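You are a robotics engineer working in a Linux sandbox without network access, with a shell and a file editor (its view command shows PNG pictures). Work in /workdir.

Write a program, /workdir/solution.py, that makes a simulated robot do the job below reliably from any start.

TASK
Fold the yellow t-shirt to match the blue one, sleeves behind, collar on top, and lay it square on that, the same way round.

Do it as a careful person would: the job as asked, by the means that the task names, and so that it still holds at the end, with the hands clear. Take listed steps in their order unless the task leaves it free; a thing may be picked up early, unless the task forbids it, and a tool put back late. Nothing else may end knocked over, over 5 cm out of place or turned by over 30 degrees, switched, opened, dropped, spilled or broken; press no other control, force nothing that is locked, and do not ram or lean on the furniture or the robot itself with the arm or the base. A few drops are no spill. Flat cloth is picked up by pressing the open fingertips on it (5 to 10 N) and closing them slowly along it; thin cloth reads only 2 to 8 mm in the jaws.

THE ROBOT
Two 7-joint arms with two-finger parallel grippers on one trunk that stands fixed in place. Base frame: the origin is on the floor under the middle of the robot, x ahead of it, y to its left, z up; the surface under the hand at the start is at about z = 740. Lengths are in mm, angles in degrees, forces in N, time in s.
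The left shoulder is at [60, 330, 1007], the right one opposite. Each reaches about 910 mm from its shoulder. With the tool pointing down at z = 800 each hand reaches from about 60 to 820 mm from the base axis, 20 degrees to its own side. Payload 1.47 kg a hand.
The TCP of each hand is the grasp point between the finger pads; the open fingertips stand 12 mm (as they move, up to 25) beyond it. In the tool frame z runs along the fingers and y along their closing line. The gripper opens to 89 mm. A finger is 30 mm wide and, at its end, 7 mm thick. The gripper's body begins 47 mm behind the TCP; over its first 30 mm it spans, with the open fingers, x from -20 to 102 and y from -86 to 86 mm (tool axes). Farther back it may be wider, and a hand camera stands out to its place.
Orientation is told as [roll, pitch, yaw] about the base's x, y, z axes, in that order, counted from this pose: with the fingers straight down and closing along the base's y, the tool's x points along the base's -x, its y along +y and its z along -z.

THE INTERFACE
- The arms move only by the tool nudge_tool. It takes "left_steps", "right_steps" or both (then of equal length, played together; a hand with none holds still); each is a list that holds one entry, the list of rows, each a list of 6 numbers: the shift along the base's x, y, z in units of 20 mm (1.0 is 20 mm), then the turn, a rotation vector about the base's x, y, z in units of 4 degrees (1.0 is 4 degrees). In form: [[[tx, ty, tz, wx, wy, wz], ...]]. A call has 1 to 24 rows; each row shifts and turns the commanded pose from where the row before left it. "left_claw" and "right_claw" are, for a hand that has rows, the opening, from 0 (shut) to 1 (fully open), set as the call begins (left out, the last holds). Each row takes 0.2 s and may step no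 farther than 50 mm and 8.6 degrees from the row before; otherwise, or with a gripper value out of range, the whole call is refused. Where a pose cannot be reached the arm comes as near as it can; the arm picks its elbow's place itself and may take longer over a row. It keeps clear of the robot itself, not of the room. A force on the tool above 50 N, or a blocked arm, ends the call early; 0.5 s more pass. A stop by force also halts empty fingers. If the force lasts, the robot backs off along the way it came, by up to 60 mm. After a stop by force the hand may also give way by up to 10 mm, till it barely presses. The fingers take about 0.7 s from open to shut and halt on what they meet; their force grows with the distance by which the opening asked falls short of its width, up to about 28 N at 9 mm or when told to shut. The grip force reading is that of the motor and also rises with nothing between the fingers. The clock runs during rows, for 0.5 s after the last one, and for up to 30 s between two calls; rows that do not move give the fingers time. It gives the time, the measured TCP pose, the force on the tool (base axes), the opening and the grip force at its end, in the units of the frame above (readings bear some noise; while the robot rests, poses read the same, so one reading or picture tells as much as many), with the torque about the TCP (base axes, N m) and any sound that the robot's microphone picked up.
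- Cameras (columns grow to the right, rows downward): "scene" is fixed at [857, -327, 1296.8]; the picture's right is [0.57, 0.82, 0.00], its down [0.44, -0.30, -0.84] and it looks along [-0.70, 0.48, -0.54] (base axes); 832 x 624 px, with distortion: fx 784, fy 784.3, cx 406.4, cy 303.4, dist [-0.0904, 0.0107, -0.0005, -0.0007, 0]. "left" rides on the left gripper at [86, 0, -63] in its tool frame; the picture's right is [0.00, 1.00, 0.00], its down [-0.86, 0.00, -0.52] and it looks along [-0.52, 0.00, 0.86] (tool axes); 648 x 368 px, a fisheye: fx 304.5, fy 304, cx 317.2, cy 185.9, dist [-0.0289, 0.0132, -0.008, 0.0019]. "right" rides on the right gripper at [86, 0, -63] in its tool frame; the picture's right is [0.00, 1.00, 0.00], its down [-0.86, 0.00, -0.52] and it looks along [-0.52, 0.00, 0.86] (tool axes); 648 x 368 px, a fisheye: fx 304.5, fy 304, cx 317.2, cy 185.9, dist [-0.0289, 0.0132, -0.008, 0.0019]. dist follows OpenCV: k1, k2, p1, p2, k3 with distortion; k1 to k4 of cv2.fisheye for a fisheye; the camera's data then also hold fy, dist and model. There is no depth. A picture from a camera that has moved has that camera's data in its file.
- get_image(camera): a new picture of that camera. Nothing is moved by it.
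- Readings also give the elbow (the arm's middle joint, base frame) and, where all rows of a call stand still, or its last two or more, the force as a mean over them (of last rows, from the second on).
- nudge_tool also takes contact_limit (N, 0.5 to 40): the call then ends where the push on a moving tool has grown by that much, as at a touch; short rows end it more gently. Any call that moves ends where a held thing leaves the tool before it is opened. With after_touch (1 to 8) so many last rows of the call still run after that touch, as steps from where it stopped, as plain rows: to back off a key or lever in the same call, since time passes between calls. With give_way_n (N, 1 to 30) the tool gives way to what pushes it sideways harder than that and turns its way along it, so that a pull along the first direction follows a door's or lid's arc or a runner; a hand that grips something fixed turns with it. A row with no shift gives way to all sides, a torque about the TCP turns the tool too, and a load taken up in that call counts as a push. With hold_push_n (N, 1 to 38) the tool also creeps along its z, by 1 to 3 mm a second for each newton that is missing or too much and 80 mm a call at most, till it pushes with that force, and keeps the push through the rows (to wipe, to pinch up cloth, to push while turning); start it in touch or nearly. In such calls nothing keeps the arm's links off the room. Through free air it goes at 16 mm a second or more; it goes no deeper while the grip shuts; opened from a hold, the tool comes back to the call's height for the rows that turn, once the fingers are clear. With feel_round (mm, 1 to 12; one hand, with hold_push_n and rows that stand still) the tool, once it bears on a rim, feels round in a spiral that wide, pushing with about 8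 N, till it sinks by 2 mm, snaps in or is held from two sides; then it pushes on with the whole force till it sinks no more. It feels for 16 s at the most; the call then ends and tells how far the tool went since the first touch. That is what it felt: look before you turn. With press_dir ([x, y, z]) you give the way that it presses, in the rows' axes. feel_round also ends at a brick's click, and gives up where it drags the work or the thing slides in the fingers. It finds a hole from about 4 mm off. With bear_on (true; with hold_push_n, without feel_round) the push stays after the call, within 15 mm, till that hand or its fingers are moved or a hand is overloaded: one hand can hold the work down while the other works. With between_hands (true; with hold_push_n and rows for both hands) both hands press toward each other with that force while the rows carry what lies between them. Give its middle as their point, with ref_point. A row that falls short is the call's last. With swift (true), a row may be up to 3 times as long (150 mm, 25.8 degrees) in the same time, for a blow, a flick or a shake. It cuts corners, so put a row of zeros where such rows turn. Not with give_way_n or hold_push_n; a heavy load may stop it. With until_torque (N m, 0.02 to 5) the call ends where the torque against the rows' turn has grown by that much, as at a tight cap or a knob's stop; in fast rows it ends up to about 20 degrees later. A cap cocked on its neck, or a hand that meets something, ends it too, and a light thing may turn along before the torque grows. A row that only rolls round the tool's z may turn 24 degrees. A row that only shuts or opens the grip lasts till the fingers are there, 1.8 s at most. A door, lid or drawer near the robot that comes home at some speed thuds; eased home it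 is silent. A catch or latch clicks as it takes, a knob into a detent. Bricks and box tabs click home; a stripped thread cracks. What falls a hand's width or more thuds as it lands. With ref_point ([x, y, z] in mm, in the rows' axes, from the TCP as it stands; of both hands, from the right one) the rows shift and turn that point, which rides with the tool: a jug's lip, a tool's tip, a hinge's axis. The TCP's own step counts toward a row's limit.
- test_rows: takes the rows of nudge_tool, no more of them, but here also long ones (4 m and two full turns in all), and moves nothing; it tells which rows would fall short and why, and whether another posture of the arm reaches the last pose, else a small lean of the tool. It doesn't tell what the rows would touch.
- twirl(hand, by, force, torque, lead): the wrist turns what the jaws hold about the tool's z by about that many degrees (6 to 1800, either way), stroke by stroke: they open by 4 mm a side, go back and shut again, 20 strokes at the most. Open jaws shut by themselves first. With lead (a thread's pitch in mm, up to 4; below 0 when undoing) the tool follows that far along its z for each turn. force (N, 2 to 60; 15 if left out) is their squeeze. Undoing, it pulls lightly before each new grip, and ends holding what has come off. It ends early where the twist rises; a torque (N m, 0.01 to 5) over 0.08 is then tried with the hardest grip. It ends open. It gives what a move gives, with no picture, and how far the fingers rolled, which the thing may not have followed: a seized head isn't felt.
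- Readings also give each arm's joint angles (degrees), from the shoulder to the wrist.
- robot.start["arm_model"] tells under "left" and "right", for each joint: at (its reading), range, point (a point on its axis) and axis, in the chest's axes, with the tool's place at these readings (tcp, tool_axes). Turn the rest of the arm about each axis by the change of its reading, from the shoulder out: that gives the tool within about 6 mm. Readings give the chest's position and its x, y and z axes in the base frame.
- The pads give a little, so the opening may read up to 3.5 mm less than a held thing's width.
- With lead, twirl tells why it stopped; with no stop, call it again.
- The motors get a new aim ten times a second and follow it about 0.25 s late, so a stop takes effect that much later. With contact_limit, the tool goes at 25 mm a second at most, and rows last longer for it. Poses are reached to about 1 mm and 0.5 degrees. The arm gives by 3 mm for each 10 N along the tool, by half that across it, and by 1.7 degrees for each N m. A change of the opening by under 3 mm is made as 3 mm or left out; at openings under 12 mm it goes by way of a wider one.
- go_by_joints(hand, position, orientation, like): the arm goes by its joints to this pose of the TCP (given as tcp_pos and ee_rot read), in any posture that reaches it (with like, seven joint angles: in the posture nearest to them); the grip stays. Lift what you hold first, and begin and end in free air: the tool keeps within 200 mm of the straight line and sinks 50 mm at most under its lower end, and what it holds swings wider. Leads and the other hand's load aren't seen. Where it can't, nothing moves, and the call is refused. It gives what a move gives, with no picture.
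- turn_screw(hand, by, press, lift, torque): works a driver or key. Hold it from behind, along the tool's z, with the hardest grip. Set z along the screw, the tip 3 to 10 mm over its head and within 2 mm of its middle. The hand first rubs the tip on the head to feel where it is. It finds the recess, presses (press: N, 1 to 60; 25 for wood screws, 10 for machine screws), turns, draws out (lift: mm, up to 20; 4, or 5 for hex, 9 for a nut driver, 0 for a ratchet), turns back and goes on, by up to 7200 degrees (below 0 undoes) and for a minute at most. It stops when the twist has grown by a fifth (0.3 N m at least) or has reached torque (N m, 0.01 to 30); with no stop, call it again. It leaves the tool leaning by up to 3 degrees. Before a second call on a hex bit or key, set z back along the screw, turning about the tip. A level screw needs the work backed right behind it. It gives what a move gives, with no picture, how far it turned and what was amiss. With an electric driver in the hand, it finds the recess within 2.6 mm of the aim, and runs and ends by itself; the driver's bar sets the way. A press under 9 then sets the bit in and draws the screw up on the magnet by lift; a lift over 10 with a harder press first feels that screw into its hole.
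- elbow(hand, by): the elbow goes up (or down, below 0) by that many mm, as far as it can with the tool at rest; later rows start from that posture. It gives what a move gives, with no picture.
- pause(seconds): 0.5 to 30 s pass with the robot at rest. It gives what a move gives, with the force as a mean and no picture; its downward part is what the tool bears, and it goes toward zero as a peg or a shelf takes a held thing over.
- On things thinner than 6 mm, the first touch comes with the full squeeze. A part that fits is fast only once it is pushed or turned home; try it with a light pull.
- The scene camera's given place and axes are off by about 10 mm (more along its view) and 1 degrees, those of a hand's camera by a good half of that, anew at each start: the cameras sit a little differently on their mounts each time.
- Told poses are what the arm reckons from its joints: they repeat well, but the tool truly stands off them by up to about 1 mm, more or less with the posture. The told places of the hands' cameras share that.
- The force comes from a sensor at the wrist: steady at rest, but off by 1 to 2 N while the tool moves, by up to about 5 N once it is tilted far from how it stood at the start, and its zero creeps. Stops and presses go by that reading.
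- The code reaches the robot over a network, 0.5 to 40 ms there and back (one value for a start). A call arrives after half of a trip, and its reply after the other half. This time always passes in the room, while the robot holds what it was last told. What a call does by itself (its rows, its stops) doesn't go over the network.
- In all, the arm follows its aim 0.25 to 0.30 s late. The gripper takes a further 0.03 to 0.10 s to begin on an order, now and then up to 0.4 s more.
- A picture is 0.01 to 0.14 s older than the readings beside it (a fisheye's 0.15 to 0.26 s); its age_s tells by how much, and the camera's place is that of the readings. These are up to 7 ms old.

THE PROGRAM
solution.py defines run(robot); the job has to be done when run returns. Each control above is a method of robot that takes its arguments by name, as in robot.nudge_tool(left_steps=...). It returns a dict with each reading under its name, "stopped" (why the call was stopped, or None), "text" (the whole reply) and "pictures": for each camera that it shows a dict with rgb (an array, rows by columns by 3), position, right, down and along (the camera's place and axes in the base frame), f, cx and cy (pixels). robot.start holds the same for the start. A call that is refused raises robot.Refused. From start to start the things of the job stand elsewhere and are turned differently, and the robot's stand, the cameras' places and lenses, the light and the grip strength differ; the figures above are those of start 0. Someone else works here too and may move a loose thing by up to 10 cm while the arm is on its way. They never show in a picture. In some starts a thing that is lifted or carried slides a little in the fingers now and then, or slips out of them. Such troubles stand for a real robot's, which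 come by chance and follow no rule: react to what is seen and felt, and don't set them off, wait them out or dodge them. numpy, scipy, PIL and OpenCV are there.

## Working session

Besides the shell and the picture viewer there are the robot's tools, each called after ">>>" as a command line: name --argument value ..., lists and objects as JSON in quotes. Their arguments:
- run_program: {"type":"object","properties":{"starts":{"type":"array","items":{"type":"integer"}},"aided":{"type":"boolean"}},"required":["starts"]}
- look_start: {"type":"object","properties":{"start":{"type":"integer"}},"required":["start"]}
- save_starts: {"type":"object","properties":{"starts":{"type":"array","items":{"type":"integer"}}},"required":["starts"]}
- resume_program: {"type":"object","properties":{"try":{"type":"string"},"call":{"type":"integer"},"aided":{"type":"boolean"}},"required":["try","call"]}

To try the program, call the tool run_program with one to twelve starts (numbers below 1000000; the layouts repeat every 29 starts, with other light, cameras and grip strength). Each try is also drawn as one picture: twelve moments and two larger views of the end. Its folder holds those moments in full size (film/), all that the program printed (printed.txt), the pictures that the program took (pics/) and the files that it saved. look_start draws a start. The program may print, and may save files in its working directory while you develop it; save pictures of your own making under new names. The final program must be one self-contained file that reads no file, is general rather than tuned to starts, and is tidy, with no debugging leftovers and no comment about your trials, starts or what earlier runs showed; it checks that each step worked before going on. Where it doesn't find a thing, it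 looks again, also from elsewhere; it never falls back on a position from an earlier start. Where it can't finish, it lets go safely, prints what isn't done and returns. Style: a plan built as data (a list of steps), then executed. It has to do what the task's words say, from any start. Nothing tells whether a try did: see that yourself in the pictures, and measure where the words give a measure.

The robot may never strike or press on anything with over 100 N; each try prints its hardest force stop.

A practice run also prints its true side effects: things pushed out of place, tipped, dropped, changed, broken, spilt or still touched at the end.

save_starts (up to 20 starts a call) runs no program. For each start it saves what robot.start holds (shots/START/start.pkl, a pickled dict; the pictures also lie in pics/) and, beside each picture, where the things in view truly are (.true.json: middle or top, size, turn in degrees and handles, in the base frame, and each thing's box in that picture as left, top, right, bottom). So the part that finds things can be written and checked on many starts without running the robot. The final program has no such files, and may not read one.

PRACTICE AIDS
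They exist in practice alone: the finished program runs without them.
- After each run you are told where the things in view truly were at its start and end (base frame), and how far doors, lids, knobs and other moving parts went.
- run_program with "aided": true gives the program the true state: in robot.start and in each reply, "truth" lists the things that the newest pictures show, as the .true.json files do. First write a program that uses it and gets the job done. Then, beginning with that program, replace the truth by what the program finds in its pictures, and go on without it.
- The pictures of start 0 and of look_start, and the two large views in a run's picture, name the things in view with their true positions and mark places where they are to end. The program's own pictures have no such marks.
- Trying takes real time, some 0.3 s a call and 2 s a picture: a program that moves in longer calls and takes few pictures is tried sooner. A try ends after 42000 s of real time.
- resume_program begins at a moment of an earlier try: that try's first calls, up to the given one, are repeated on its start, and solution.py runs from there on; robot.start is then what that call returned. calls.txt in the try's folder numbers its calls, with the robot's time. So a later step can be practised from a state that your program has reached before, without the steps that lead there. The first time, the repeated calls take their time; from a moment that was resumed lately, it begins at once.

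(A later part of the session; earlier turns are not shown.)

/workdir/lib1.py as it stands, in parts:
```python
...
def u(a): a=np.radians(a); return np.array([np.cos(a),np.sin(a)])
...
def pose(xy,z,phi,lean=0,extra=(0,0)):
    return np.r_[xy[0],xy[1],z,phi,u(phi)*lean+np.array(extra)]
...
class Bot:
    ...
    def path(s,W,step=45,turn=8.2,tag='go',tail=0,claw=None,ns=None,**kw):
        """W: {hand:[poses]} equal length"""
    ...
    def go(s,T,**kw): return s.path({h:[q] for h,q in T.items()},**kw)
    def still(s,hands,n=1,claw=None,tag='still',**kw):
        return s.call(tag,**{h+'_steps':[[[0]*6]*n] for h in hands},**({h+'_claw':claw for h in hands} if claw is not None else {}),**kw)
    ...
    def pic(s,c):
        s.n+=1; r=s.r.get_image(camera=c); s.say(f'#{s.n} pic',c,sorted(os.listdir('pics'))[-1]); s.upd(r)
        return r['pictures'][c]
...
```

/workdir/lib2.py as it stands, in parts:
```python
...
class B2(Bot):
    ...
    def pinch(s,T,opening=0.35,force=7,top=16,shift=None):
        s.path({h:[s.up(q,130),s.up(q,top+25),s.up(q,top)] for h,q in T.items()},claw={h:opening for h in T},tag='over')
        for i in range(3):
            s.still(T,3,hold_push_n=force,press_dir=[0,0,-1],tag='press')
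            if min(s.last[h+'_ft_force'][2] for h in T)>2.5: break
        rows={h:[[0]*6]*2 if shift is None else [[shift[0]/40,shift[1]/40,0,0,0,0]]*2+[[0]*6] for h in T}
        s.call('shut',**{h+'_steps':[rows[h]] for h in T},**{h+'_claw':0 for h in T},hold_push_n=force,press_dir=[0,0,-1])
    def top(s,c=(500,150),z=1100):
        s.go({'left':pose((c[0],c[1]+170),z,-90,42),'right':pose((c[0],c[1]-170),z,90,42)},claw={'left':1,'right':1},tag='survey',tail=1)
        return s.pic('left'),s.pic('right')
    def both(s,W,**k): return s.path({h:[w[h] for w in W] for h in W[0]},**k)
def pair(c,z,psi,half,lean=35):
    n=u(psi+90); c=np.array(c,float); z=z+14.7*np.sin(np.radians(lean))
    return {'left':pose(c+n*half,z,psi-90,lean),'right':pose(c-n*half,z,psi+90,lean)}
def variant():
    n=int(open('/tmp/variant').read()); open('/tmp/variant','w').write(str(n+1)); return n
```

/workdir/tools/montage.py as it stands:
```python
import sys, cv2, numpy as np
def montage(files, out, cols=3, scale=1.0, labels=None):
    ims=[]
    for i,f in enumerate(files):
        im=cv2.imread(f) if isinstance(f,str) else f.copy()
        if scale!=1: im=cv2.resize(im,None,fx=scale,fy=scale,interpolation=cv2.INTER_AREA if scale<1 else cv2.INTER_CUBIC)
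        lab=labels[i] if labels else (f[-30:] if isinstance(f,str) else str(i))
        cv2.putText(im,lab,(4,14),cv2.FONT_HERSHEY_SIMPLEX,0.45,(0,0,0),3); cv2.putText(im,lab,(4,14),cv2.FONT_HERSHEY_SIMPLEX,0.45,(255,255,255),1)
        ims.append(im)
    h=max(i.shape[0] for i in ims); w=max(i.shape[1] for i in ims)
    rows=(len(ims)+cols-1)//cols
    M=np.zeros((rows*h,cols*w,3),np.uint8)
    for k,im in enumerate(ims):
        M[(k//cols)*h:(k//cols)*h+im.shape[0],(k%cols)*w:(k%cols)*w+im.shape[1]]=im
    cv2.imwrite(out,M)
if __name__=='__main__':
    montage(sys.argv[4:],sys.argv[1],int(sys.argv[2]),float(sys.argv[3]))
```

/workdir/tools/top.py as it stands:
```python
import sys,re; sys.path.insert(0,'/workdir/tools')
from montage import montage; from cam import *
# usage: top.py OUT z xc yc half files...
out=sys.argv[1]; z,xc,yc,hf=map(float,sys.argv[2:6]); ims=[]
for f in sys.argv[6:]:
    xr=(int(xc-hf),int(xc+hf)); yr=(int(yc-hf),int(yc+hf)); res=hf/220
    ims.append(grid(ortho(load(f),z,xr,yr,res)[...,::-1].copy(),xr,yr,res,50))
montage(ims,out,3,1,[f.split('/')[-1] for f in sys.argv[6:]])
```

View /workdir/view/s.jpg

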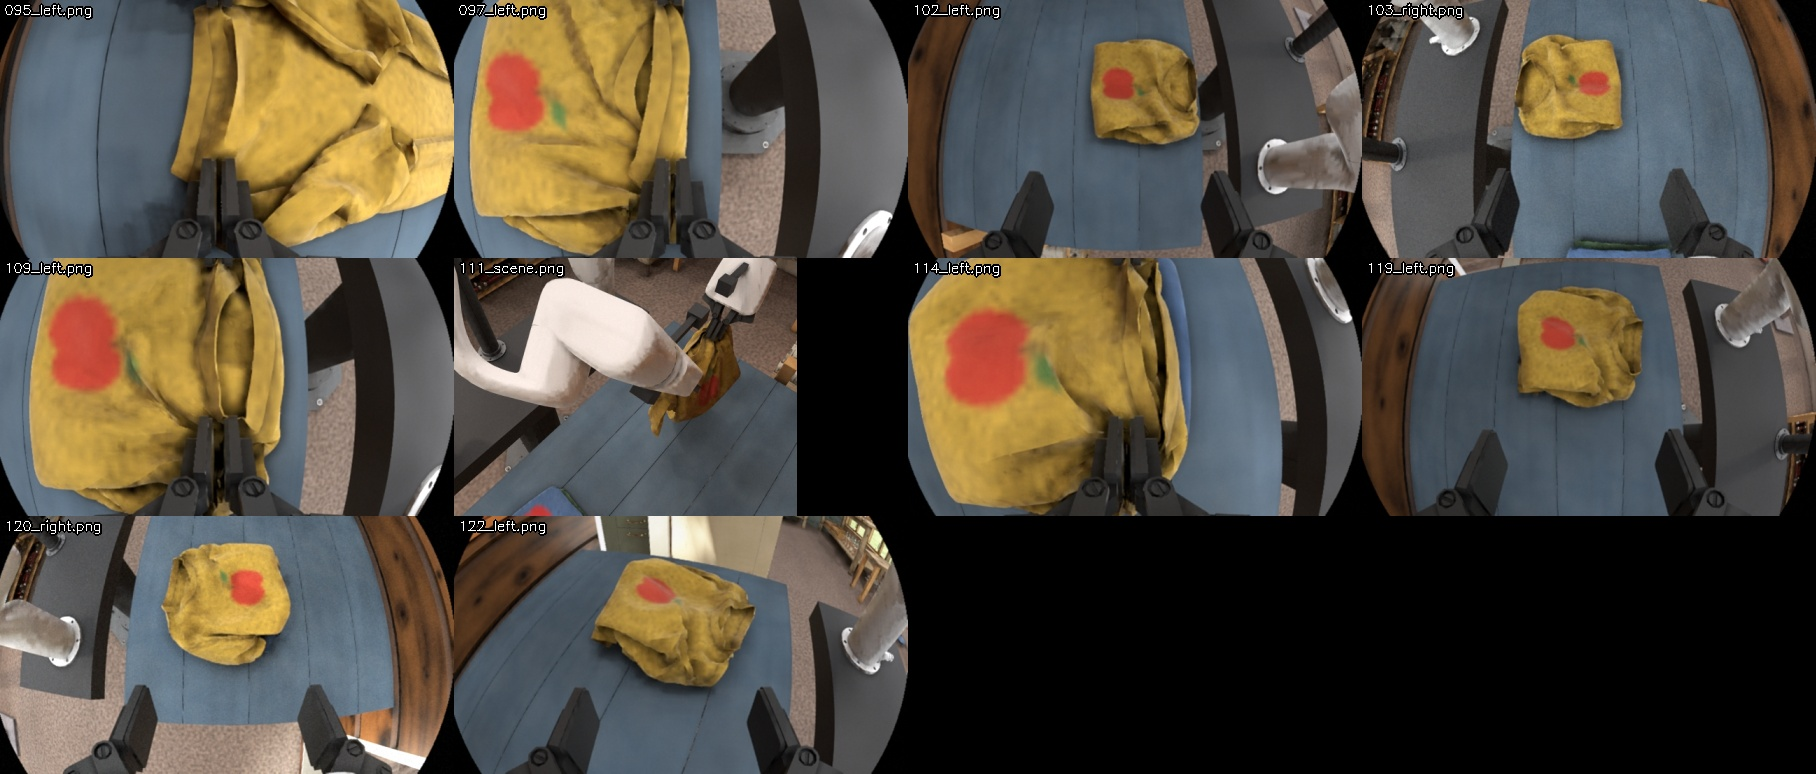

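View /workdir/view/s013.jpg

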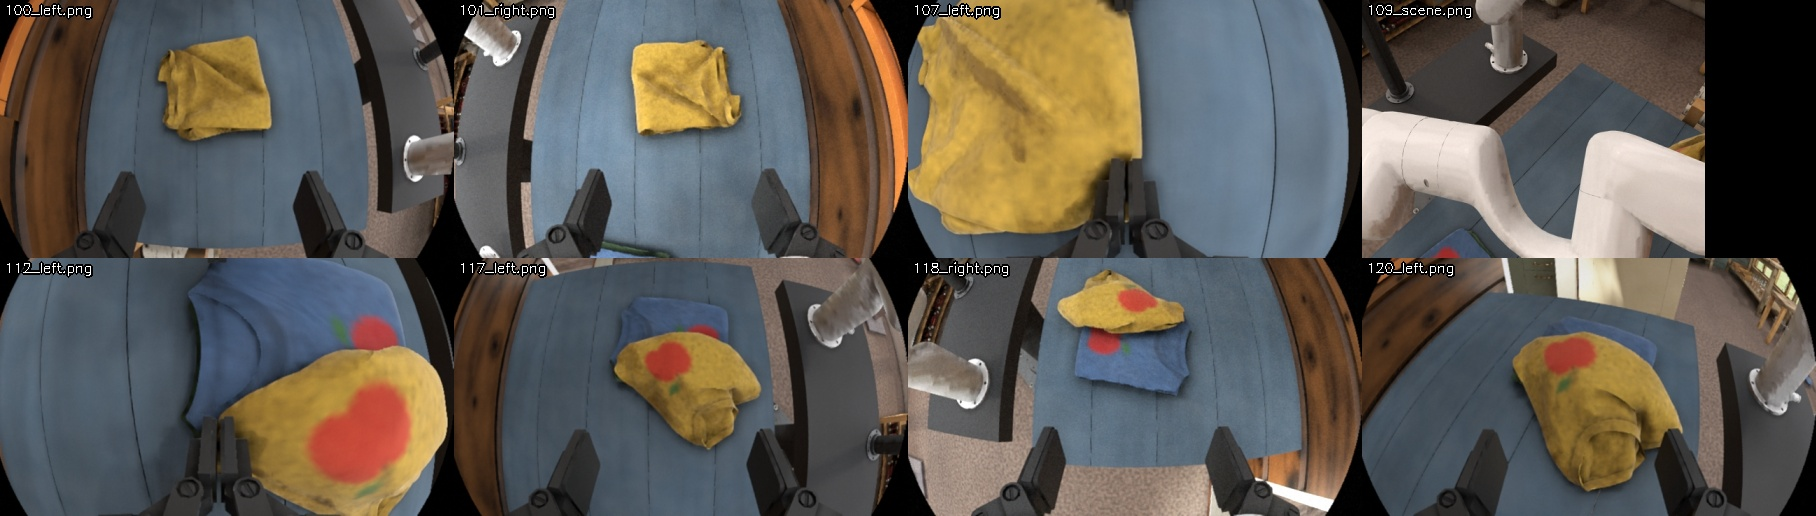

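```bash
cd /workdir && ls runs/008_start9/pics runs/009_start9/pics | grep png; grep -v '^      T' runs/008_start9/log.txt | cut -c1-150;  cat runs/009_start9/solution.py; grep -v '^      T' runs/009_start9/log.txt | cut -c1-150 | head -20; python3 tools/top.py view/z.jpg 748 490 150 260 $(ls runs/008_start9/pics/*left.png runs/009_start9/pics/*left.png | head -6)
```

```text
069_left.png
070_right.png
077_right.png
079_right.png
082_right.png
084_right.png
086_right.png
089_left.png
090_right.png
099_scene.png
105_left.png
106_right.png
089_left.png
090_right.png
097_right.png
099_right.png
101_right.png
105_right.png
107_left.png
108_right.png
119_left.png
123_left.png
125_left.png
127_left.png
129_left.png
131_left.png
134_right.png
#1 [    4 sim  85.7] home | l [520, 561, 1000, 26, 0, 0] F[0.2, 0.5, 0.0] w88.7 | r [559, -59, 1170, 90, 0, 55] F[-0.6, 0.3, 0.9] w88.7 
    [-23.8, 7.0, -3.0, 99.1, 0.4, 73.8, -0.6]
#2 [    9 sim  89.9] home | l [520, 560, 1000, 26, 0, 0] F[0.0, 0.4, 0.1] w88.7 | r [520, -561, 1000, -27, 0, 0] F[-0.4, 0.7, 0.7] w88.7 
    [-26.1, 6.9, -0.6, 99.2, 0.2, 73.8, -0.2]
#3 [   15 sim  94.2] over | l [385, 265, 754, -90, 0, -10] F[0.1, 0.5, 0.1] w26.8 | r [384, 46, 754, 90, 0, 10] F[0.0, 0.5, 0.4] w26.8 
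#4 [   41 sim  97.4] wipe | l [300, 265, 900, -90, 0, -10] F[0.2, 0.5, -0.5] w26.8 | r [301, 44, 900, 90, 0, 10] F[0.0, 0.4, 0.2] w26.8 
#5 [   43 sim  99.6] survey | l [500, 320, 1100, -90, 0, -42] F[-0.4, 0.1, -0.3] w88.7 | r [500, -20, 1100, 90, 0, 42] F[-0.7, 0.4, 0.4] w88.3 
#6 pic left 069_left.png
#7 pic right 070_right.png
#8 [   49 sim 103.1] cam | l [521, 319, 950, 0, 0, 0] F[-0.1, 0.4, 0.0] w88.7 | r [330, -60, 930, 55, 37, 53] F[-0.4, 1.3, 0.9] w88.7 
#9 [   55 sim 104.7] over | l [520, 298, 757, 2, 0, 0] F[-0.3, 0.4, 0.7] w30.8 | r [330, -60, 930, 55, 37, 53] F[-0.5, 0.6, 1.0] w88.7 
#10 [   74 sim 105.9] press | l [520, 298, 749, 2, 0, 0] F[0.2, 0.5, 1.7] w30.8 | r [330, -60, 930, 55, 37, 53] F[-0.5, 0.5, 1.0] w88.7 
#11 [   99 sim 107.1] press | l [521, 298, 747, 2, 1, 0] F[0.0, 0.4, 5.7] w30.8 | r [330, -60, 930, 55, 37, 53] F[-0.5, 0.7, 1.1] w88.7 
#12 [  144 sim 108.9] shut | l [522, 297, 747, 2, 1, 0] F[-0.1, -1.1, 6.9] w4.0 | r [330, -60, 930, 55, 37, 53] F[-0.4, 0.6, 1.0] w88.7 
#13 pic right 077_right.png
#14 [  174 sim 110.5] raise | l [519, 246, 811, 2, 0, 0] F[-0.2, 0.5, -0.7] w4.0 | r [330, -60, 930, 55, 37, 53] F[-0.5, 0.4, 1.0] w88.3 
#15 pic right 079_right.png
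#16 [  200 sim 112.0] lower | l [523, 200, 761, 2, 0, 0] F[-0.1, 0.4, 0.1] w4.0 | r [330, -60, 930, 55, 37, 53] F[-0.4, 0.4, 0.9] w88.7 
#17 pic right 082_right.png
#18 [  221 sim 113.2] open | l [523, 200, 761, 2, 0, 0] F[-0.1, 0.5, -0.1] w31.2 | r [330, -60, 930, 55, 37, 53] F[-0.4, 0.5, 0.9] w88.7 
#19 pic right 084_right.png
#20 [  247 sim 115.2] wipe | l [522, 149, 860, 2, 0, 0] F[0.0, 0.2, -0.1] w31.2 | r [330, -60, 930, 55, 37, 53] F[-0.4, 0.5, 1.1] w88.7 
#21 pic right 086_right.png
#22 [  251 sim 118.7] survey | l [500, 321, 1100, -90, 0, -42] F[-0.1, 0.2, 0.0] w88.7 | r [501, -20, 1100, 90, 0, 42] F[-0.4, 0.4, 0.6] w88.7 
#23 pic left 089_left.png
#24 pic right 090_right.png
#25 [  258 sim 122.7] near | l [320, 11, 900, 0, 0, 0] F[-0.1, 0.7, 0.4] w88.7 | r [575, 5, 900, 0, 0, 0] F[-0.1, 0.1, 0.5] w88.3 
#26 [  265 sim 124.1] over | l [319, 8, 756, 2, 0, 0] F[0.0, 0.6, 0.0] w30.8 | r [575, 8, 757, 2, 0, 0] F[-0.4, 0.7, 0.6] w30.8 
#27 [  278 sim 125.3] press | l [319, 9, 747, 2, 0, 0] F[-0.2, 0.6, -0.2] w30.8 | r [574, 8, 747, 2, 0, 0] F[-0.2, 0.5, 0.7] w30.8 
#28 [  294 sim 126.5] press | l [320, 8, 743, 2, 0, 0] F[-1.9, 2.6, 12.2] w31.5 | r [575, 10, 743, 2, 0, 0] F[-1.6, -0.1, 6.4] w30.8 
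#29 [  385 sim 132.3] shut | l [321, 8, 743, 2, 0, 0] F[-0.9, 1.3, 6.9] w2.1 | r [576, 10, 744, 2, 0, 0] F[-0.4, 0.4, 6.9] w4.0 
#30 [  420 sim 134.5] fold | l [318, 116, 755, 2, 0, 0] F[-0.3, 0.6, -0.1] w2.1 | r [574, 118, 754, 2, 0, 0] F[-0.1, 0.1, 1.0] w4.0 
#31 pic scene 099_scene.png
#32 [  435 sim 135.5] open | l [318, 116, 755, 2, 0, 0] F[-0.2, 0.4, -0.2] w31.2 | r [574, 118, 753, 2, 0, 0] F[-0.5, 0.3, 0.6] w30.8 
#33 [  451 sim 137.7] wipe | l [320, 158, 880, 2, 0, 0] F[-0.3, 0.7, 0.2] w31.2 | r [573, 162, 869, 2, 0, 0] F[-0.5, 0.4, 0.2] w31.2  right hand out o
#34 [  454 sim 140.1] apart | l [381, 331, 1000, -30, 0, 0] F[-0.1, 0.1, -0.5] w31.2 | r [600, -101, 1001, 30, 0, 0] F[-0.2, 0.8, 0.7] w31.2 
#35 [  456 sim 142.7] survey | l [500, 320, 1100, -90, 0, -42] F[-0.6, 0.4, -0.1] w88.7 | r [501, -20, 1099, 90, 0, 42] F[0.2, 0.3, 0.5] w88.7 
#36 pic left 105_left.png
#37 pic right 106_right.png
import sys,os; sys.path.insert(0,'/workdir')
from lib2 import *
def run(robot):
    b=B2(robot); b.home()
    def both(W,**k): b.path({h:[w[h] for w in W] for h in W[0]},**k)
    P=lambda x,z:{'left':pose((x,265),z,-90,10),'right':pose((x,45),z,90,10)}
    both([P(385,880),P(385,790),P(385,754)],claw={h:.3 for h in H},tag='over')
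    both([P(275,752),P(265,800),P(300,900)],step=22,tag='wipe')
    # right flap
    b.path({'left':[pose((400,250),1000,-60),pose((320,12),900,-0)],'right':[pose((600,-150),1000,30),pose((575,5),900,0)]},tag='near')
    b.pinch({'left':pose((310,8),740,2),'right':pose((575,8),740,2)},top=10)
    f=lambda w,z:{'left':pose((310,8+w*1.15),z,2),'right':pose((575,8+w*1.25),z,2)}
    both([f(18,778),f(48,792),f(78,778),f(93,758)],step=22,tag='fold')
    b.still(H,1,claw=.35,tag='open')
    both([f(122,760),f(125,850)],step=22,tag='wipe')
    b.path({'left':[pose((330,300),930,0),pose((570,400),950,0),pose((570,330),900,0)],'right':[pose((575,0),900,0),pose((380,0),950,20),pose((310,280),900,0)]},tag='swap')
    b.pinch({'right':pose((305,303),740,2),'left':pose((568,318),740,2)},top=10)
    f=lambda w,z:{'right':pose((305,303-w*1.15),z,2),'left':pose((570,318-w*1.25),z,2)}
    both([f(18,778),f(48,792),f(78,778),f(93,758)],step=22,tag='fold')
    b.still(H,1,claw=.35,tag='open')
    both([f(122,760),f(125,850)],step=22,tag='wipe')
    b.path({'left':[pose((570,350),1000,-30)],'right':[pose((400,-50),1000,30)]},tag='apart')
    b.top()
    # collar over, one hand
    b.go({'right':pose((400,-130),930,70,65),'left':pose((690,172),950,-90)},tag='cam',tail=1)
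    b.pinch({'left':pose((698,172),740,-88)},top=10); b.pic('right')
    f=lambda x,z:pose((x,160+(x-300)*.03),z,-88)
    b.path({'left':[f(670,800),f(600,880),f(500,920)]},step=30,tag='raise'); b.pic('right')
    b.path({'left':[f(400,885),f(330,820),f(295,772)]},step=30,tag='lower'); b.pic('right')
    b.still(['left'],1,claw=.35,tag='open')
    b.path({'left':[f(262,772),f(260,860)]},step=22,tag='wipe'); b.pic('right')
    b.top((420,160),1050)
    # carry by fold end
    b.go({'left':pose((520,420),1000,0),'right':pose((505,165),950,90)},tag='near')
    b.pinch({'right':pose((495,165),740,92)},opening=.45,top=30)
    b.go({'left':pose((420,380),950,-80,70)},tag='cam')
    b.path({'right':[pose((480,165),830,92),pose((420,162),960,92),pose((420,150),1040,92)]},step=30,tag='lift'); b.pic('left')
    c=np.array([457.,-252]); d=u(-8)
    f=lambda s,z:pose(c+d*s,z,-98)
    b.path({'right':[pose((520,-50),1040,0),f(170,1030)],'left':[pose((450,200),950,-80,70),pose((430,50),930,-85,70)]},tag='turn',tail=2); b.pic('left')
    b.path({'right':[f(120,1000),f(20,930)]},step=25,tag='lay'); b.pic('left')
    b.path({'right':[f(-60,850),f(-100,800)]},step=25,tag='lay'); b.pic('left')
    b.still(['right'],1,claw=.45,tag='open'); b.pic('left')
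    b.path({'right':[f(-140,802),f(-145,900)]},step=22,tag='wipe'); b.pic('left')
    b.go({'right':pose((400,-252),1020,0,31)},claw={'right':1},tail=1); b.pic('right')
#1 [    3 sim  85.7] home | l [520, 560, 1000, 27, 0, 0] F[0.1, 0.4, 0.3] w88.7 | r [559, -59, 1170, 90, 0, 55] F[-0.4, 0.1, 0.6] w88.7 
    [-24.5, 6.9, -2.1, 99.2, 0.2, 73.7, 0.0]
#2 [    8 sim  89.8] home | l [520, 560, 1000, 27, 0, 0] F[0.0, 0.2, 0.0] w88.7 | r [520, -560, 1000, -27, 0, 0] F[-0.4, 0.7, 0.6] w88.7 
    [-24.4, 7.1, -2.4, 99.0, 0.5, 73.9, -0.1]
#3 [   13 sim  94.2] over | l [385, 265, 754, -90, 0, -10] F[0.1, 0.5, 0.1] w26.8 | r [385, 46, 754, 90, 0, 10] F[-0.1, 0.5, 0.6] w26.8 
#4 [   35 sim  97.4] wipe | l [299, 265, 900, -90, 0, -10] F[0.1, 0.3, -0.6] w26.8 | r [301, 44, 901, 90, 0, 10] F[0.2, 0.7, 0.2] w26.8 
#5 [   38 sim 101.4] near | l [321, 11, 900, 0, 0, 0] F[0.2, 0.3, 0.2] w26.8 | r [575, 6, 900, 0, 0, 0] F[-0.1, 0.1, 0.7] w26.8 
#6 [   44 sim 103.0] over | l [310, 8, 749, 2, 0, 0] F[-0.1, 0.5, 0.0] w30.8 | r [575, 7, 749, 2, 0, 0] F[-0.2, 0.4, 0.8] w30.8 
#7 [   56 sim 104.2] press | l [311, 8, 743, 2, 0, 0] F[-0.8, 0.6, 3.9] w31.2 | r [575, 8, 744, 2, 0, 0] F[-1.1, -0.1, 4.9] w30.8 
#8 [   83 sim 106.0] shut | l [312, 8, 743, 2, 0, 0] F[-0.1, 2.3, 7.5] w2.5 | r [575, 9, 744, 3, 0, 0] F[-1.0, 1.3, 5.8] w3.2 
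#9 [  116 sim 108.2] fold | l [309, 115, 756, 2, 0, 0] F[0.2, 0.6, -0.1] w2.5 | r [574, 123, 754, 2, 0, 0] F[-0.2, 0.2, 0.8] w3.2 
#10 [  130 sim 109.2] open | l [309, 115, 756, 2, 0, 0] F[0.3, 0.7, -0.3] w31.2 | r [574, 123, 754, 2, 0, 0] F[-0.3, 0.6, 0.5] w31.2 
#11 [  147 sim 111.3] wipe | l [309, 152, 850, 2, 0, 0] F[-0.2, 0.6, -0.2] w31.2 | r [575, 164, 850, 2, 0, 0] F[-0.2, 0.0, 0.5] w31.2 
#12 [  152 sim 116.3] swap | l [571, 330, 900, 0, 0, 0] F[0.0, 0.2, 0.1] w31.2 | r [311, 279, 901, 0, 0, 0] F[-0.2, 0.0, 0.2] w31.2 
#13 [  160 sim 118.1] over | l [568, 318, 749, 2, 0, 0] F[-0.3, 0.6, 0.3] w31.2 | r [305, 303, 749, 2, 0, 0] F[-0.2, 0.1, -0.1] w31.2 
#14 [  174 sim 119.3] press | l [568, 317, 743, 2, 0, 0] F[-0.9, 0.6, 3.6] w31.2 | r [305, 303, 743, 2, 0, 0] F[-0.6, -0.4, 3.8] w31.5 
#15 [  203 sim 121.1] shut | l [569, 317, 743, 2, 0, 0] F[-1.7, 0.1, 6.8] w2.9 | r [306, 304, 742, 2, 0, 0] F[-0.6, -1.3, 7.1] w2.9 
#16 [  251 sim 124.1] fold | l [569, 202, 754, 2, 0, 0] F[0.0, 0.4, 0.4] w2.9 | r [304, 196, 752, 2, 0, 0] F[0.2, 0.3, 1.0] w2.9 
#17 [  269 sim 125.3] open | l [569, 202, 753, 2, 0, 0] F[0.1, 0.1, 0.4] w30.8 | r [304, 196, 752, 2, 0, 0] F[0.0, 0.3, 0.6] w30.8 
#18 [  285 sim 127.3] wipe | l [570, 161, 851, 2, 0, 0] F[-0.3, 0.6, -0.2] w30.8 | r [305, 159, 851, 2, 0, 0] F[-0.2, 0.3, 0.0] w30.8 
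```

View /workdir/view/z.jpg

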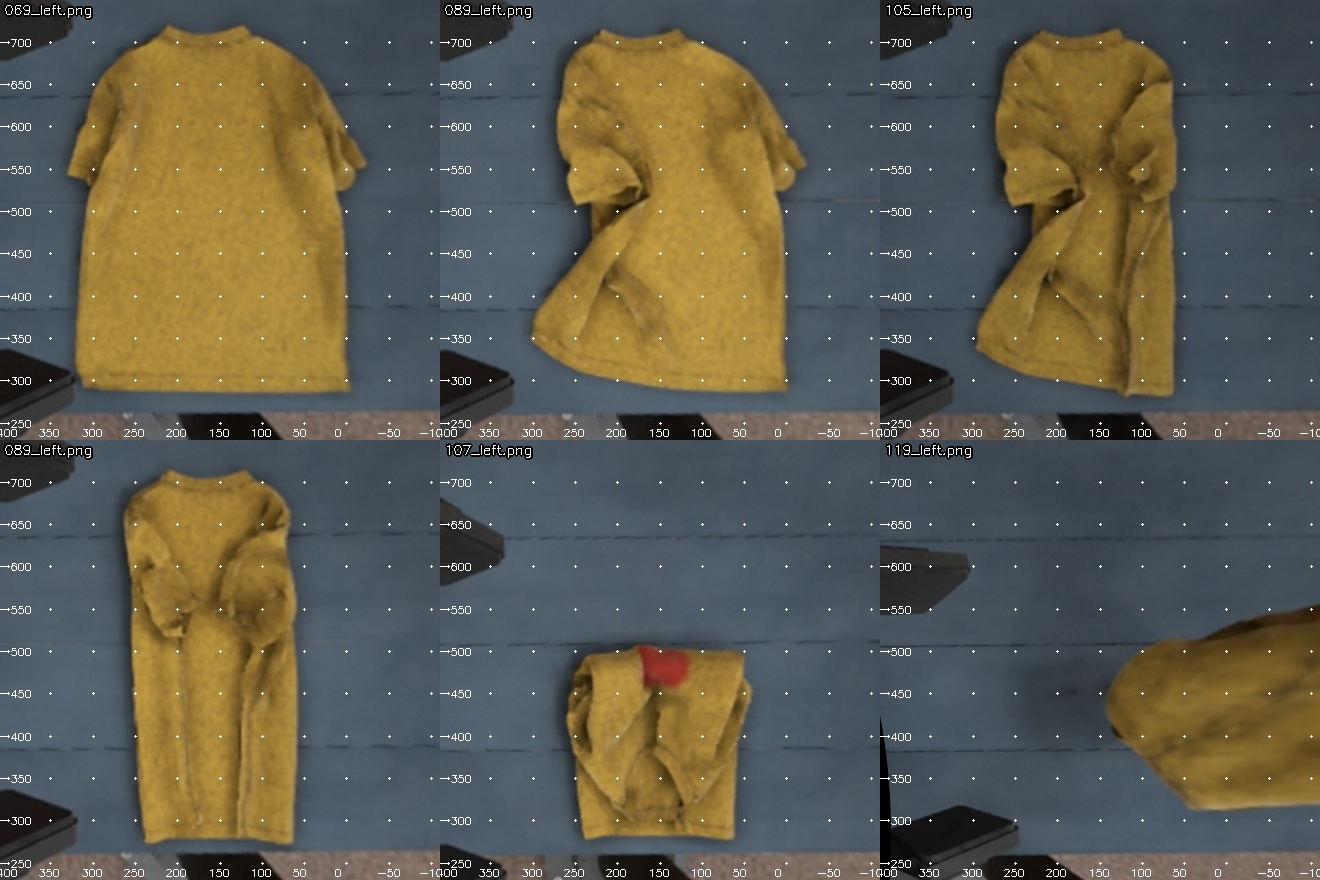

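```bash
cd /workdir && sed -i "s/w{l\[h+'_grip_width'\]}\" for h in H\]/M{l[h+'_moment'][:2]} w{l[h+'_grip_width']}\" for h in H]/" lib1.py && cat > solution.py <<'EOF'
import sys,os; sys.path.insert(0,'/workdir')
from lib2 import *
def rolled(T,r):
    for q in T.values(): q[4]+=r
    return T
def run(robot):
    b=B2(robot); both=b.both; v=variant()
    c=np.array([457.,-252]); d=u(-8)
    g=lambda s,z,half=62,r=0:rolled(pair(c+d*s,z,-8,half),r)
    f=lambda x,z,r=0,half=60:rolled(pair((x,151+(x-290)*.03),z,1.5,half),r)
    def look():
        b.top((457,-252),1020)
        b.go({'left':pose((400,-50),900,-70,70)},tail=1); b.pic('left')
    if v==0:
        both([f(315,800),f(395,870),f(480,888),f(570,862),f(628,810),f(655,764)],step=35,tag='half')
        b.still(H,1,claw=.35,tag='open')
        both([f(690,762),f(693,850)],step=22,tag='wipe')
        b.top((590,160),1020)
        return
    x,r,o,F={1:(662,-8,.42,7),2:(672,-12,.5,7),3:(648,0,.56,10)}[v]
    b.pinch(f(x,740,r,63),opening=o,force=F,top=18); b.pic('left'); b.pic('right')
    both([f(x-15,810,0,63),f(x-80,905,0,63),f(x-165,985,0,63),f(x-175,1030,0,63)],step=35,tag='lift',tail=1); b.pic('scene')
    both([g(125,1030,63)],tag='carry',tail=1)
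    e=(700-x)-104
    both([g(110,985,63),g(50,925,63),g(e+35,850,63,-10),g(e,797,63,-25)],step=25,tag='lay',tail=1); b.pic('left')
    b.still(H,1,claw=.3,tag='open'); b.pic('left')
    both([g(e-70,794,63,-25),g(e-75,880,63)],step=22,tag='wipe'); look()
EOF
echo 0 > /tmp/variant
```

```text
(no output)
```

>>> resume_program --try "013_start9" --call 71

```text
start 9: the program ran to its end; ended at 153 s after 6 calls; force stops 0; side effects: none; picture: runs/014_start9/film.png
truly, at the start (base frame, mm): yellow t-shirt middle [498.0, 78.0, 766.0], its own corners (two of the hem, then the upper outer ends) [[517.0, 75.0, 741.0], [472.0, 124.0, 741.0], [443.0, 155.0, 745.0], [578.0, 20.0, 741.0]], the middle of its top edge [474.0, 190.0, 741.0], 24% lying open; folded blue t-shirt middle [465.0, -253.0, 771.0], turned -98.0 degrees; folded green t-shirt middle [474.0, -257.0, 750.0], turned -100.0 degrees
truly, at the end (base frame, mm): yellow t-shirt middle [576.0, 162.0, 755.0], its own corners (two of the hem, then the upper outer ends) [[693.0, 138.0, 754.0], [670.0, 198.0, 747.0], [549.0, 199.0, 751.0], [540.0, 137.0, 754.0]], the middle of its top edge [691.0, 163.0, 742.0], 26% lying open; folded blue t-shirt middle [465.0, -253.0, 771.0], turned -98.0 degrees; folded green t-shirt middle [474.0, -257.0, 750.0], turned -100.0 degrees
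```

```bash
cd /workdir && d=$(ls -d runs/*_start9 | tail -1); echo $d; cat $d/log.txt | cut -c1-200; tail -4 $d/calls.txt; python3 tools/top.py view/z.jpg 755 590 160 150 $d/pics/*left.png $d/pics/*right.png
```

```text
runs/014_start9
#1 [   42 sim 147.7] half | l [651, 221, 770, -89, 1, -35] F[-0.2, 0.3, -0.1] M[-0.07, -0.01] w2.9 | r [656, 101, 769, 91, -1, 35] F[-0.7, 0.4, 0.9] M[-0.08, -0.05] w4.0 
#2 [   53 sim 148.7] open | l [651, 222, 771, -89, 1, -35] F[-0.3, -0.1, 0.1] M[-0.01, -0.05] w30.8 | r [656, 101, 769, 92, -1, 34] F[-0.2, 0.3, 0.7] M[-0.09, -0.05] w31.2 
#3 [   65 sim 150.7] wipe | l [691, 223, 858, -88, 1, -35] F[-0.2, 0.4, -0.4] M[-0.07, -0.02] w30.8 | r [695, 103, 859, 92, -1, 35] F[-0.2, 0.4, 0.5] M[-0.09, -0.02] w31.2 
#4 [   67 sim 152.5] survey | l [591, 329, 1020, -90, 0, -42] F[-0.5, 0.3, -0.3] M[-0.08, -0.07] w88.7 | r [589, -10, 1020, 90, 0, 42] F[-0.2, 0.6, 0.7] M[-0.14, -0.01] w88.7 
#5 pic left 100_left.png
#6 pic right 101_right.png
74 150.7 s nudge_tool
75 152.5 s nudge_tool
76 152.5 s get_image
77 152.5 s get_image
```

View /workdir/view/z.jpg

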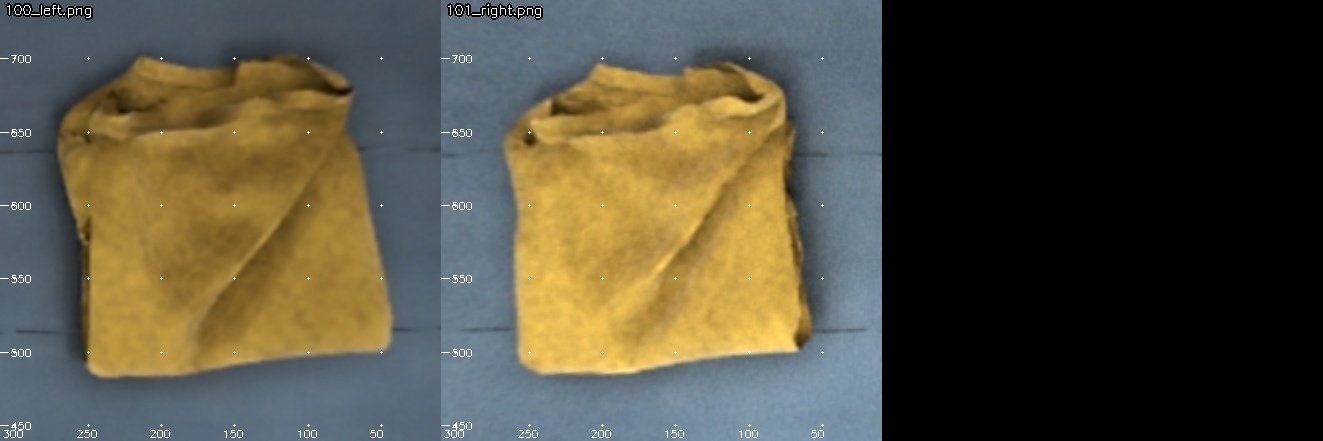

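```bash
cd /workdir && cat > solution.py <<'EOF'
import sys,os; sys.path.insert(0,'/workdir')
from lib2 import *
def rolled(T,r):
    for q in T.values(): q[4]+=r
    return T
def run(robot):
    b=B2(robot); both=b.both; v=variant()
    c=np.array([457.,-252]); d=u(-8)
    g=lambda s,z,half=62,r=0:rolled(pair(c+d*s,z,-8,half),r)
    f=lambda x,z,r=0,half=60:rolled(pair((x,151+(x-290)*.03),z,1.5,half),r)
    def look():
        b.top((457,-252),1020)
        b.go({'left':pose((400,-50),900,-70,70)},tail=1); b.pic('left')
    x,r,o,F={1:(653,-8,.42,7),2:(664,-12,.5,7),3:(642,0,.56,10)}[v]
    b.still(H,1,claw=o,tag='open')
    both([f(x,759,r,60),f(x,753,r,60)],tag='shift')
    for i in range(3):
        b.still(H,3,hold_push_n=F,press_dir=[0,0,-1],tag='press')
        if min(b.last[h+'_ft_force'][2] for h in H)>F/2: break
    b.pic('left')
    b.still(H,2,claw=0,hold_push_n=F,press_dir=[0,0,-1],tag='shut'); b.pic('left'); b.pic('right')
    both([f(x-15,810),f(x-80,900),f(x-155,975),f(x-165,1020)],step=35,tag='lift',tail=1); b.pic('scene')
    both([g(125,1020,60)],tag='carry',tail=1)
    e=(693-x)-104
    both([g(110,975,60),g(50,920,60),g(e+35,850,60,-10),g(e,797,60,-25)],step=25,tag='lay',tail=1); b.pic('left')
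    b.still(H,1,claw=.3,tag='open'); b.pic('left')
    both([g(e-60,797,60,-25),g(e-65,880,60)],step=22,tag='wipe'); look()
EOF
echo 1 > /tmp/variant
```

```text
(no output)
```

>>> resume_program --try "014_start9" --call 72

```text
start 9: the program ran to its end; ended at 174 s after 21 calls; force stops 0; side effects: none; picture: runs/015_start9/film.png
truly, at the start (base frame, mm): yellow t-shirt middle [498.0, 78.0, 766.0], its own corners (two of the hem, then the upper outer ends) [[517.0, 75.0, 741.0], [472.0, 124.0, 741.0], [443.0, 155.0, 745.0], [578.0, 20.0, 741.0]], the middle of its top edge [474.0, 190.0, 741.0], 24% lying open; folded blue t-shirt middle [465.0, -253.0, 771.0], turned -98.0 degrees; folded green t-shirt middle [474.0, -257.0, 750.0], turned -100.0 degrees
truly, at the end (base frame, mm): yellow t-shirt middle [467.0, -230.0, 795.0], its own corners (two of the hem, then the upper outer ends) [[333.0, -256.0, 763.0], [347.0, -203.0, 778.0], [475.0, -217.0, 802.0], [624.0, -252.0, 745.0]], the middle of its top edge [416.0, -163.0, 821.0], 32% lying open; folded blue t-shirt middle [464.0, -253.0, 771.0], turned -98.0 degrees; folded green t-shirt middle [474.0, -257.0, 750.0], turned -100.0 degrees
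```

>>> resume_program --try "014_start9" --call 72

```text
start 9: the program ran to its end; ended at 175 s after 21 calls; force stops 0; side effects: none; picture: runs/016_start9/film.png
truly, at the start (base frame, mm): yellow t-shirt middle [498.0, 78.0, 766.0], its own corners (two of the hem, then the upper outer ends) [[517.0, 75.0, 741.0], [472.0, 124.0, 741.0], [443.0, 155.0, 745.0], [578.0, 20.0, 741.0]], the middle of its top edge [474.0, 190.0, 741.0], 24% lying open; folded blue t-shirt middle [465.0, -253.0, 771.0], turned -98.0 degrees; folded green t-shirt middle [474.0, -257.0, 750.0], turned -100.0 degrees
truly, at the end (base frame, mm): yellow t-shirt middle [467.0, -228.0, 802.0], its own corners (two of the hem, then the upper outer ends) [[334.0, -259.0, 793.0], [351.0, -207.0, 787.0], [492.0, -212.0, 802.0], [500.0, -269.0, 823.0]], the middle of its top edge [403.0, -171.0, 808.0], 26% lying open; folded blue t-shirt middle [464.0, -253.0, 771.0], turned -98.0 degrees; folded green t-shirt middle [474.0, -257.0, 750.0], turned -100.0 degrees
```

>>> resume_program --try "014_start9" --call 72

```text
start 9: the program ran to its end; ended at 176 s after 21 calls; force stops 0; side effects: none; picture: runs/017_start9/film.png
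truly, at the start (base frame, mm): yellow t-shirt middle [498.0, 78.0, 766.0], its own corners (two of the hem, then the upper outer ends) [[517.0, 75.0, 741.0], [472.0, 124.0, 741.0], [443.0, 155.0, 745.0], [578.0, 20.0, 741.0]], the middle of its top edge [474.0, 190.0, 741.0], 24% lying open; folded blue t-shirt middle [465.0, -253.0, 771.0], turned -98.0 degrees; folded green t-shirt middle [474.0, -257.0, 750.0], turned -100.0 degrees
truly, at the end (base frame, mm): yellow t-shirt middle [462.0, -231.0, 796.0], its own corners (two of the hem, then the upper outer ends) [[338.0, -254.0, 788.0], [344.0, -206.0, 771.0], [461.0, -210.0, 807.0], [621.0, -294.0, 761.0]], the middle of its top edge [421.0, -167.0, 829.0], 31% lying open; folded blue t-shirt middle [464.0, -253.0, 771.0], turned -98.0 degrees; folded green t-shirt middle [474.0, -257.0, 750.0], turned -100.0 degrees
```

```bash
cd /workdir && cat > tools/multi.py <<'EOF'
import sys,glob,os; sys.path.insert(0,'/workdir/tools')
from montage import montage; from cam import *
# multi.py OUT cols scale dirs...
out=sys.argv[1]; cols=int(sys.argv[2]); sc=float(sys.argv[3]); ims=[];L=[]
for d in sys.argv[4:]:
    fs=[f for f in sorted(glob.glob(d+'/pics/*.png')) if not os.path.basename(f).startswith('000')]
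    for f in fs:
        im=cv2.imread(f)
        if 'scene' in f: im=cv2.resize(im,(490,368),interpolation=cv2.INTER_AREA)
        ims.append(im); L.append(d.split('/')[-1]+' '+os.path.basename(f)[:-4])
    while len(ims)%cols: ims.append(np.zeros((368,648,3),'u1')); L.append('')
montage(ims,out,cols,sc,L)
EOF
for d in runs/01[567]_start9; do echo $d; grep -v 'pic \|^      T' $d/log.txt | cut -c1-200; done; python3 tools/multi.py view/s.jpg 5 0.6 runs/01[567]_start9
```

```text
runs/015_start9
#1 [   13 sim 148.9] open | l [651, 222, 771, -88, 1, -35] F[-0.3, -0.1, 0.0] M[0.0, -0.05] w36.9 | r [656, 101, 769, 92, -1, 34] F[-0.2, 0.3, 0.6] M[-0.09, -0.05] w37.2 
#2 [   24 sim 149.8] shift | l [652, 221, 762, -88, -7, -35] F[-0.4, 0.2, 0.1] M[-0.06, -0.04] w36.9 | r [655, 102, 761, 92, -9, 35] F[-0.2, -0.2, 1.3] M[-0.06, -0.04] w37.2 
#3 [   37 sim 151.0] press | l [652, 221, 754, -88, -7, -35] F[-0.8, 0.3, 3.3] M[-0.07, 0.04] w36.9 | r [655, 102, 757, 91, -9, 35] F[0.0, 0.6, 2.4] M[-0.16, 0.01] w37.2 
#4 [   50 sim 152.2] press | l [653, 221, 754, -88, -7, -35] F[-0.9, -0.7, 6.5] M[-0.03, -0.04] w37.2 | r [655, 102, 755, 92, -9, 35] F[-0.2, 0.1, 4.3] M[-0.11, 0.11] w37.6 
#6 [   90 sim 154.7] shut | l [652, 221, 754, -88, -7, -35] F[-1.5, -0.1, 7.1] M[-0.1, 0.07] w5.5 | r [656, 102, 755, 92, -9, 36] F[-0.9, -1.3, 7.7] M[-0.12, 0.06] w6.5 
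#9 [  136 sim 158.0] lift | l [485, 217, 1025, -89, 1, -35] F[-0.1, 0.0, -0.3] M[-0.02, -0.02] w5.1 | r [488, 96, 1024, 91, -1, 35] F[-0.2, 0.7, 0.4] M[-0.13, -0.02] w6.1 
#11 [  179 sim 161.6] carry | l [590, -209, 1028, -98, -5, -35] F[0.1, 0.0, -0.4] M[-0.01, 0.01] w5.1 | r [573, -327, 1029, 82, 5, 35] F[-0.5, 0.1, 0.3] M[-0.06, -0.05] w6.1 
#12 [  259 sim 166.1] lay | l [402, -183, 806, -98, -30, -34] F[0.7, -0.1, 0.9] M[-0.06, -0.01] w5.1 | r [386, -304, 806, 82, -20, 34] F[0.1, 0.6, 0.2] M[-0.07, -0.03] w6.1 
#14 [  276 sim 167.3] open | l [401, -183, 806, -98, -30, -34] F[-1.2, 0.1, 1.7] M[0.0, 0.01] w26.0 | r [386, -304, 806, 82, -20, 34] F[-0.1, 0.4, 0.3] M[-0.08, -0.02] w26.8 
#16 [  305 sim 169.5] wipe | l [339, -173, 888, -98, -5, -35] F[-0.5, 0.5, -0.5] M[-0.09, -0.07] w26.0 | r [321, -294, 888, 82, 5, 35] F[-0.4, 0.3, 0.7] M[-0.09, -0.03] w26.8 
#17 [  315 sim 172.3] survey | l [456, -84, 1020, -90, 0, -42] F[-0.2, 0.2, -0.2] M[-0.05, -0.03] w88.7 | r [457, -422, 1020, 90, 0, 42] F[-0.2, 0.2, 0.8] M[-0.11, -0.03] w88.3 
#20 [  319 sim 174.3] go | l [399, -51, 901, -70, 24, -66] F[-0.3, 0.3, 0.0] M[-0.03, -0.03] w88.7 | r [457, -422, 1020, 90, 0, 42] F[-0.4, 0.4, 0.6] M[-0.11, -0.05] w88.3 
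runs/016_start9
#1 [   19 sim 149.4] open | l [651, 222, 770, -88, 1, -35] F[-0.4, -0.3, 0.1] M[0.02, -0.07] w44.5 | r [656, 101, 769, 92, -1, 34] F[-0.2, 0.4, 0.6] M[-0.11, -0.05] w44.1 
#2 [   32 sim 150.7] shift | l [663, 223, 762, -88, -11, -35] F[-0.2, 0.0, 0.0] M[-0.02, -0.04] w44.8 | r [666, 102, 762, 91, -13, 35] F[-0.1, 0.3, 0.9] M[-0.11, -0.04] w44.1 
#3 [   47 sim 151.9] press | l [664, 223, 754, -88, -11, -35] F[-1.0, 0.7, 2.4] M[-0.08, -0.05] w44.5 | r [666, 102, 754, 92, -13, 35] F[-0.4, 0.4, 1.3] M[-0.09, -0.01] w44.5 
#4 [   62 sim 153.1] press | l [665, 222, 752, -88, -11, -35] F[-0.4, 0.3, 5.4] M[-0.08, -0.15] w44.8 | r [667, 102, 753, 92, -13, 35] F[-0.3, -0.2, 5.1] M[-0.08, -0.07] w44.5 
#6 [  101 sim 155.5] shut | l [664, 222, 752, -89, -11, -35] F[-1.5, -0.1, 6.7] M[-0.04, 0.05] w4.4 | r [666, 103, 753, 92, -13, 35] F[-1.1, -0.2, 6.8] M[-0.03, 0.01] w4.8 
#9 [  153 sim 159.0] lift | l [496, 217, 1025, -88, 1, -35] F[-0.4, 0.3, -0.1] M[-0.02, -0.02] w4.4 | r [500, 96, 1024, 91, -1, 35] F[0.1, 0.4, 0.4] M[-0.11, 0.04] w4.8 
#11 [  207 sim 162.7] carry | l [589, -210, 1028, -98, -5, -35] F[-0.4, 0.4, -0.3] M[-0.05, -0.03] w4.4 | r [573, -328, 1029, 82, 5, 35] F[-0.3, 0.7, 0.2] M[-0.13, 0.0] w4.8 
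#12 [  275 sim 167.1] lay | l [392, -182, 806, -98, -30, -35] F[0.3, 0.7, 0.9] M[-0.05, -0.09] w4.4 | r [374, -301, 806, 82, -20, 35] F[-0.3, 0.6, 0.5] M[-0.1, -0.12] w4.4 
#14 [  293 sim 168.1] open | l [391, -182, 805, -98, -30, -35] F[-0.7, 0.4, 0.8] M[-0.02, 0.0] w26.4 | r [374, -301, 806, 82, -20, 35] F[-0.3, 0.6, 0.5] M[-0.12, -0.05] w26.4 
#16 [  321 sim 170.6] wipe | l [328, -173, 888, -98, -5, -35] F[-0.2, 0.3, -0.2] M[-0.06, -0.03] w26.4 | r [310, -292, 888, 82, 5, 34] F[-0.1, 0.2, 0.7] M[-0.09, -0.01] w26.4 
#17 [  324 sim 172.8] survey | l [457, -82, 1021, -90, 0, -42] F[-0.3, 0.4, 0.4] M[-0.01, -0.03] w88.7 | r [457, -422, 1020, 90, 0, 42] F[-0.6, 0.2, 0.3] M[-0.07, -0.07] w88.7 
#20 [  328 sim 174.6] go | l [399, -51, 900, -70, 24, -66] F[0.0, 0.2, 0.1] M[-0.02, 0.0] w88.7 | r [457, -422, 1020, 90, 0, 42] F[-0.3, 0.5, 0.7] M[-0.14, -0.04] w88.7 
runs/017_start9
#1 [   13 sim 149.1] open | l [651, 222, 770, -88, 1, -35] F[-0.4, -0.2, 0.1] M[0.03, -0.07] w49.6 | r [656, 101, 769, 92, -1, 35] F[-0.2, 0.6, 0.5] M[-0.13, -0.04] w49.6 
#2 [   22 sim 150.1] shift | l [641, 222, 761, -88, 1, -35] F[0.1, 0.5, 0.4] M[-0.09, 0.0] w49.6 | r [644, 102, 762, 91, -1, 35] F[0.2, 0.3, 1.3] M[-0.13, 0.02] w49.6 
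#3 [   36 sim 151.2] press | l [642, 222, 755, -88, 1, -35] F[-1.6, 0.8, 9.4] M[0.01, 0.29] w50.4 | r [644, 102, 755, 91, -1, 35] F[-0.2, -0.1, 4.5] M[-0.09, 0.09] w50.0 
#4 [   51 sim 152.4] press | l [642, 222, 755, -88, 0, -35] F[-1.9, 1.6, 10.5] M[0.01, 0.34] w50.4 | r [645, 102, 754, 91, -1, 35] F[-1.5, -0.7, 8.0] M[-0.06, 0.18] w50.4 
#6 [  153 sim 158.3] shut | l [642, 221, 755, -89, 1, -35] F[-3.1, 0.1, 10.0] M[-0.12, 0.09] w6.5 | r [645, 103, 754, 92, -1, 36] F[-1.7, -0.7, 9.9] M[-0.06, 0.08] w6.1 
#9 [  199 sim 161.6] lift | l [474, 217, 1023, -88, 1, -35] F[-0.1, 0.2, -0.4] M[-0.04, -0.02] w4.4 | r [477, 95, 1021, 91, -1, 35] F[0.0, -0.1, 0.4] M[-0.04, 0.0] w4.8 
#11 [  241 sim 164.6] carry | l [590, -210, 1029, -97, -4, -35] F[0.0, 0.1, -0.3] M[-0.01, -0.01] w4.4 | r [573, -329, 1027, 82, 5, 34] F[-0.2, 0.4, 0.9] M[-0.16, -0.01] w4.8 
#12 [  308 sim 168.0] lay | l [412, -185, 806, -98, -30, -35] F[0.6, 0.0, 1.7] M[-0.05, -0.07] w4.4 | r [396, -303, 805, 82, -20, 35] F[-0.4, 0.1, 0.5] M[-0.06, -0.15] w4.8 
#14 [  329 sim 169.1] open | l [412, -185, 805, -98, -30, -35] F[-1.5, 0.1, 2.0] M[-0.01, -0.01] w26.0 | r [396, -303, 806, 82, -20, 35] F[-0.4, 0.1, 0.5] M[-0.05, -0.08] w26.8 
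#16 [  372 sim 172.1] wipe | l [348, -177, 888, -98, -5, -35] F[-0.3, 0.4, -0.4] M[-0.08, -0.04] w26.4 | r [332, -295, 889, 82, 5, 35] F[-0.2, 0.3, 0.9] M[-0.13, -0.02] w26.8 
#17 [  374 sim 174.1] survey | l [457, -81, 1021, -90, 0, -42] F[-0.3, 0.1, 0.1] M[-0.01, -0.04] w88.7 | r [457, -422, 1020, 90, 0, 42] F[-0.2, 0.4, 0.4] M[-0.09, -0.03] w88.3 
#20 [  377 sim 175.9] go | l [399, -50, 900, -70, 24, -66] F[0.0, 0.5, 0.4] M[0.01, 0.0] w88.7 | r [457, -422, 1020, 90, 0, 42] F[-0.1, 0.1, 0.8] M[-0.1, -0.02] w88.3 
```

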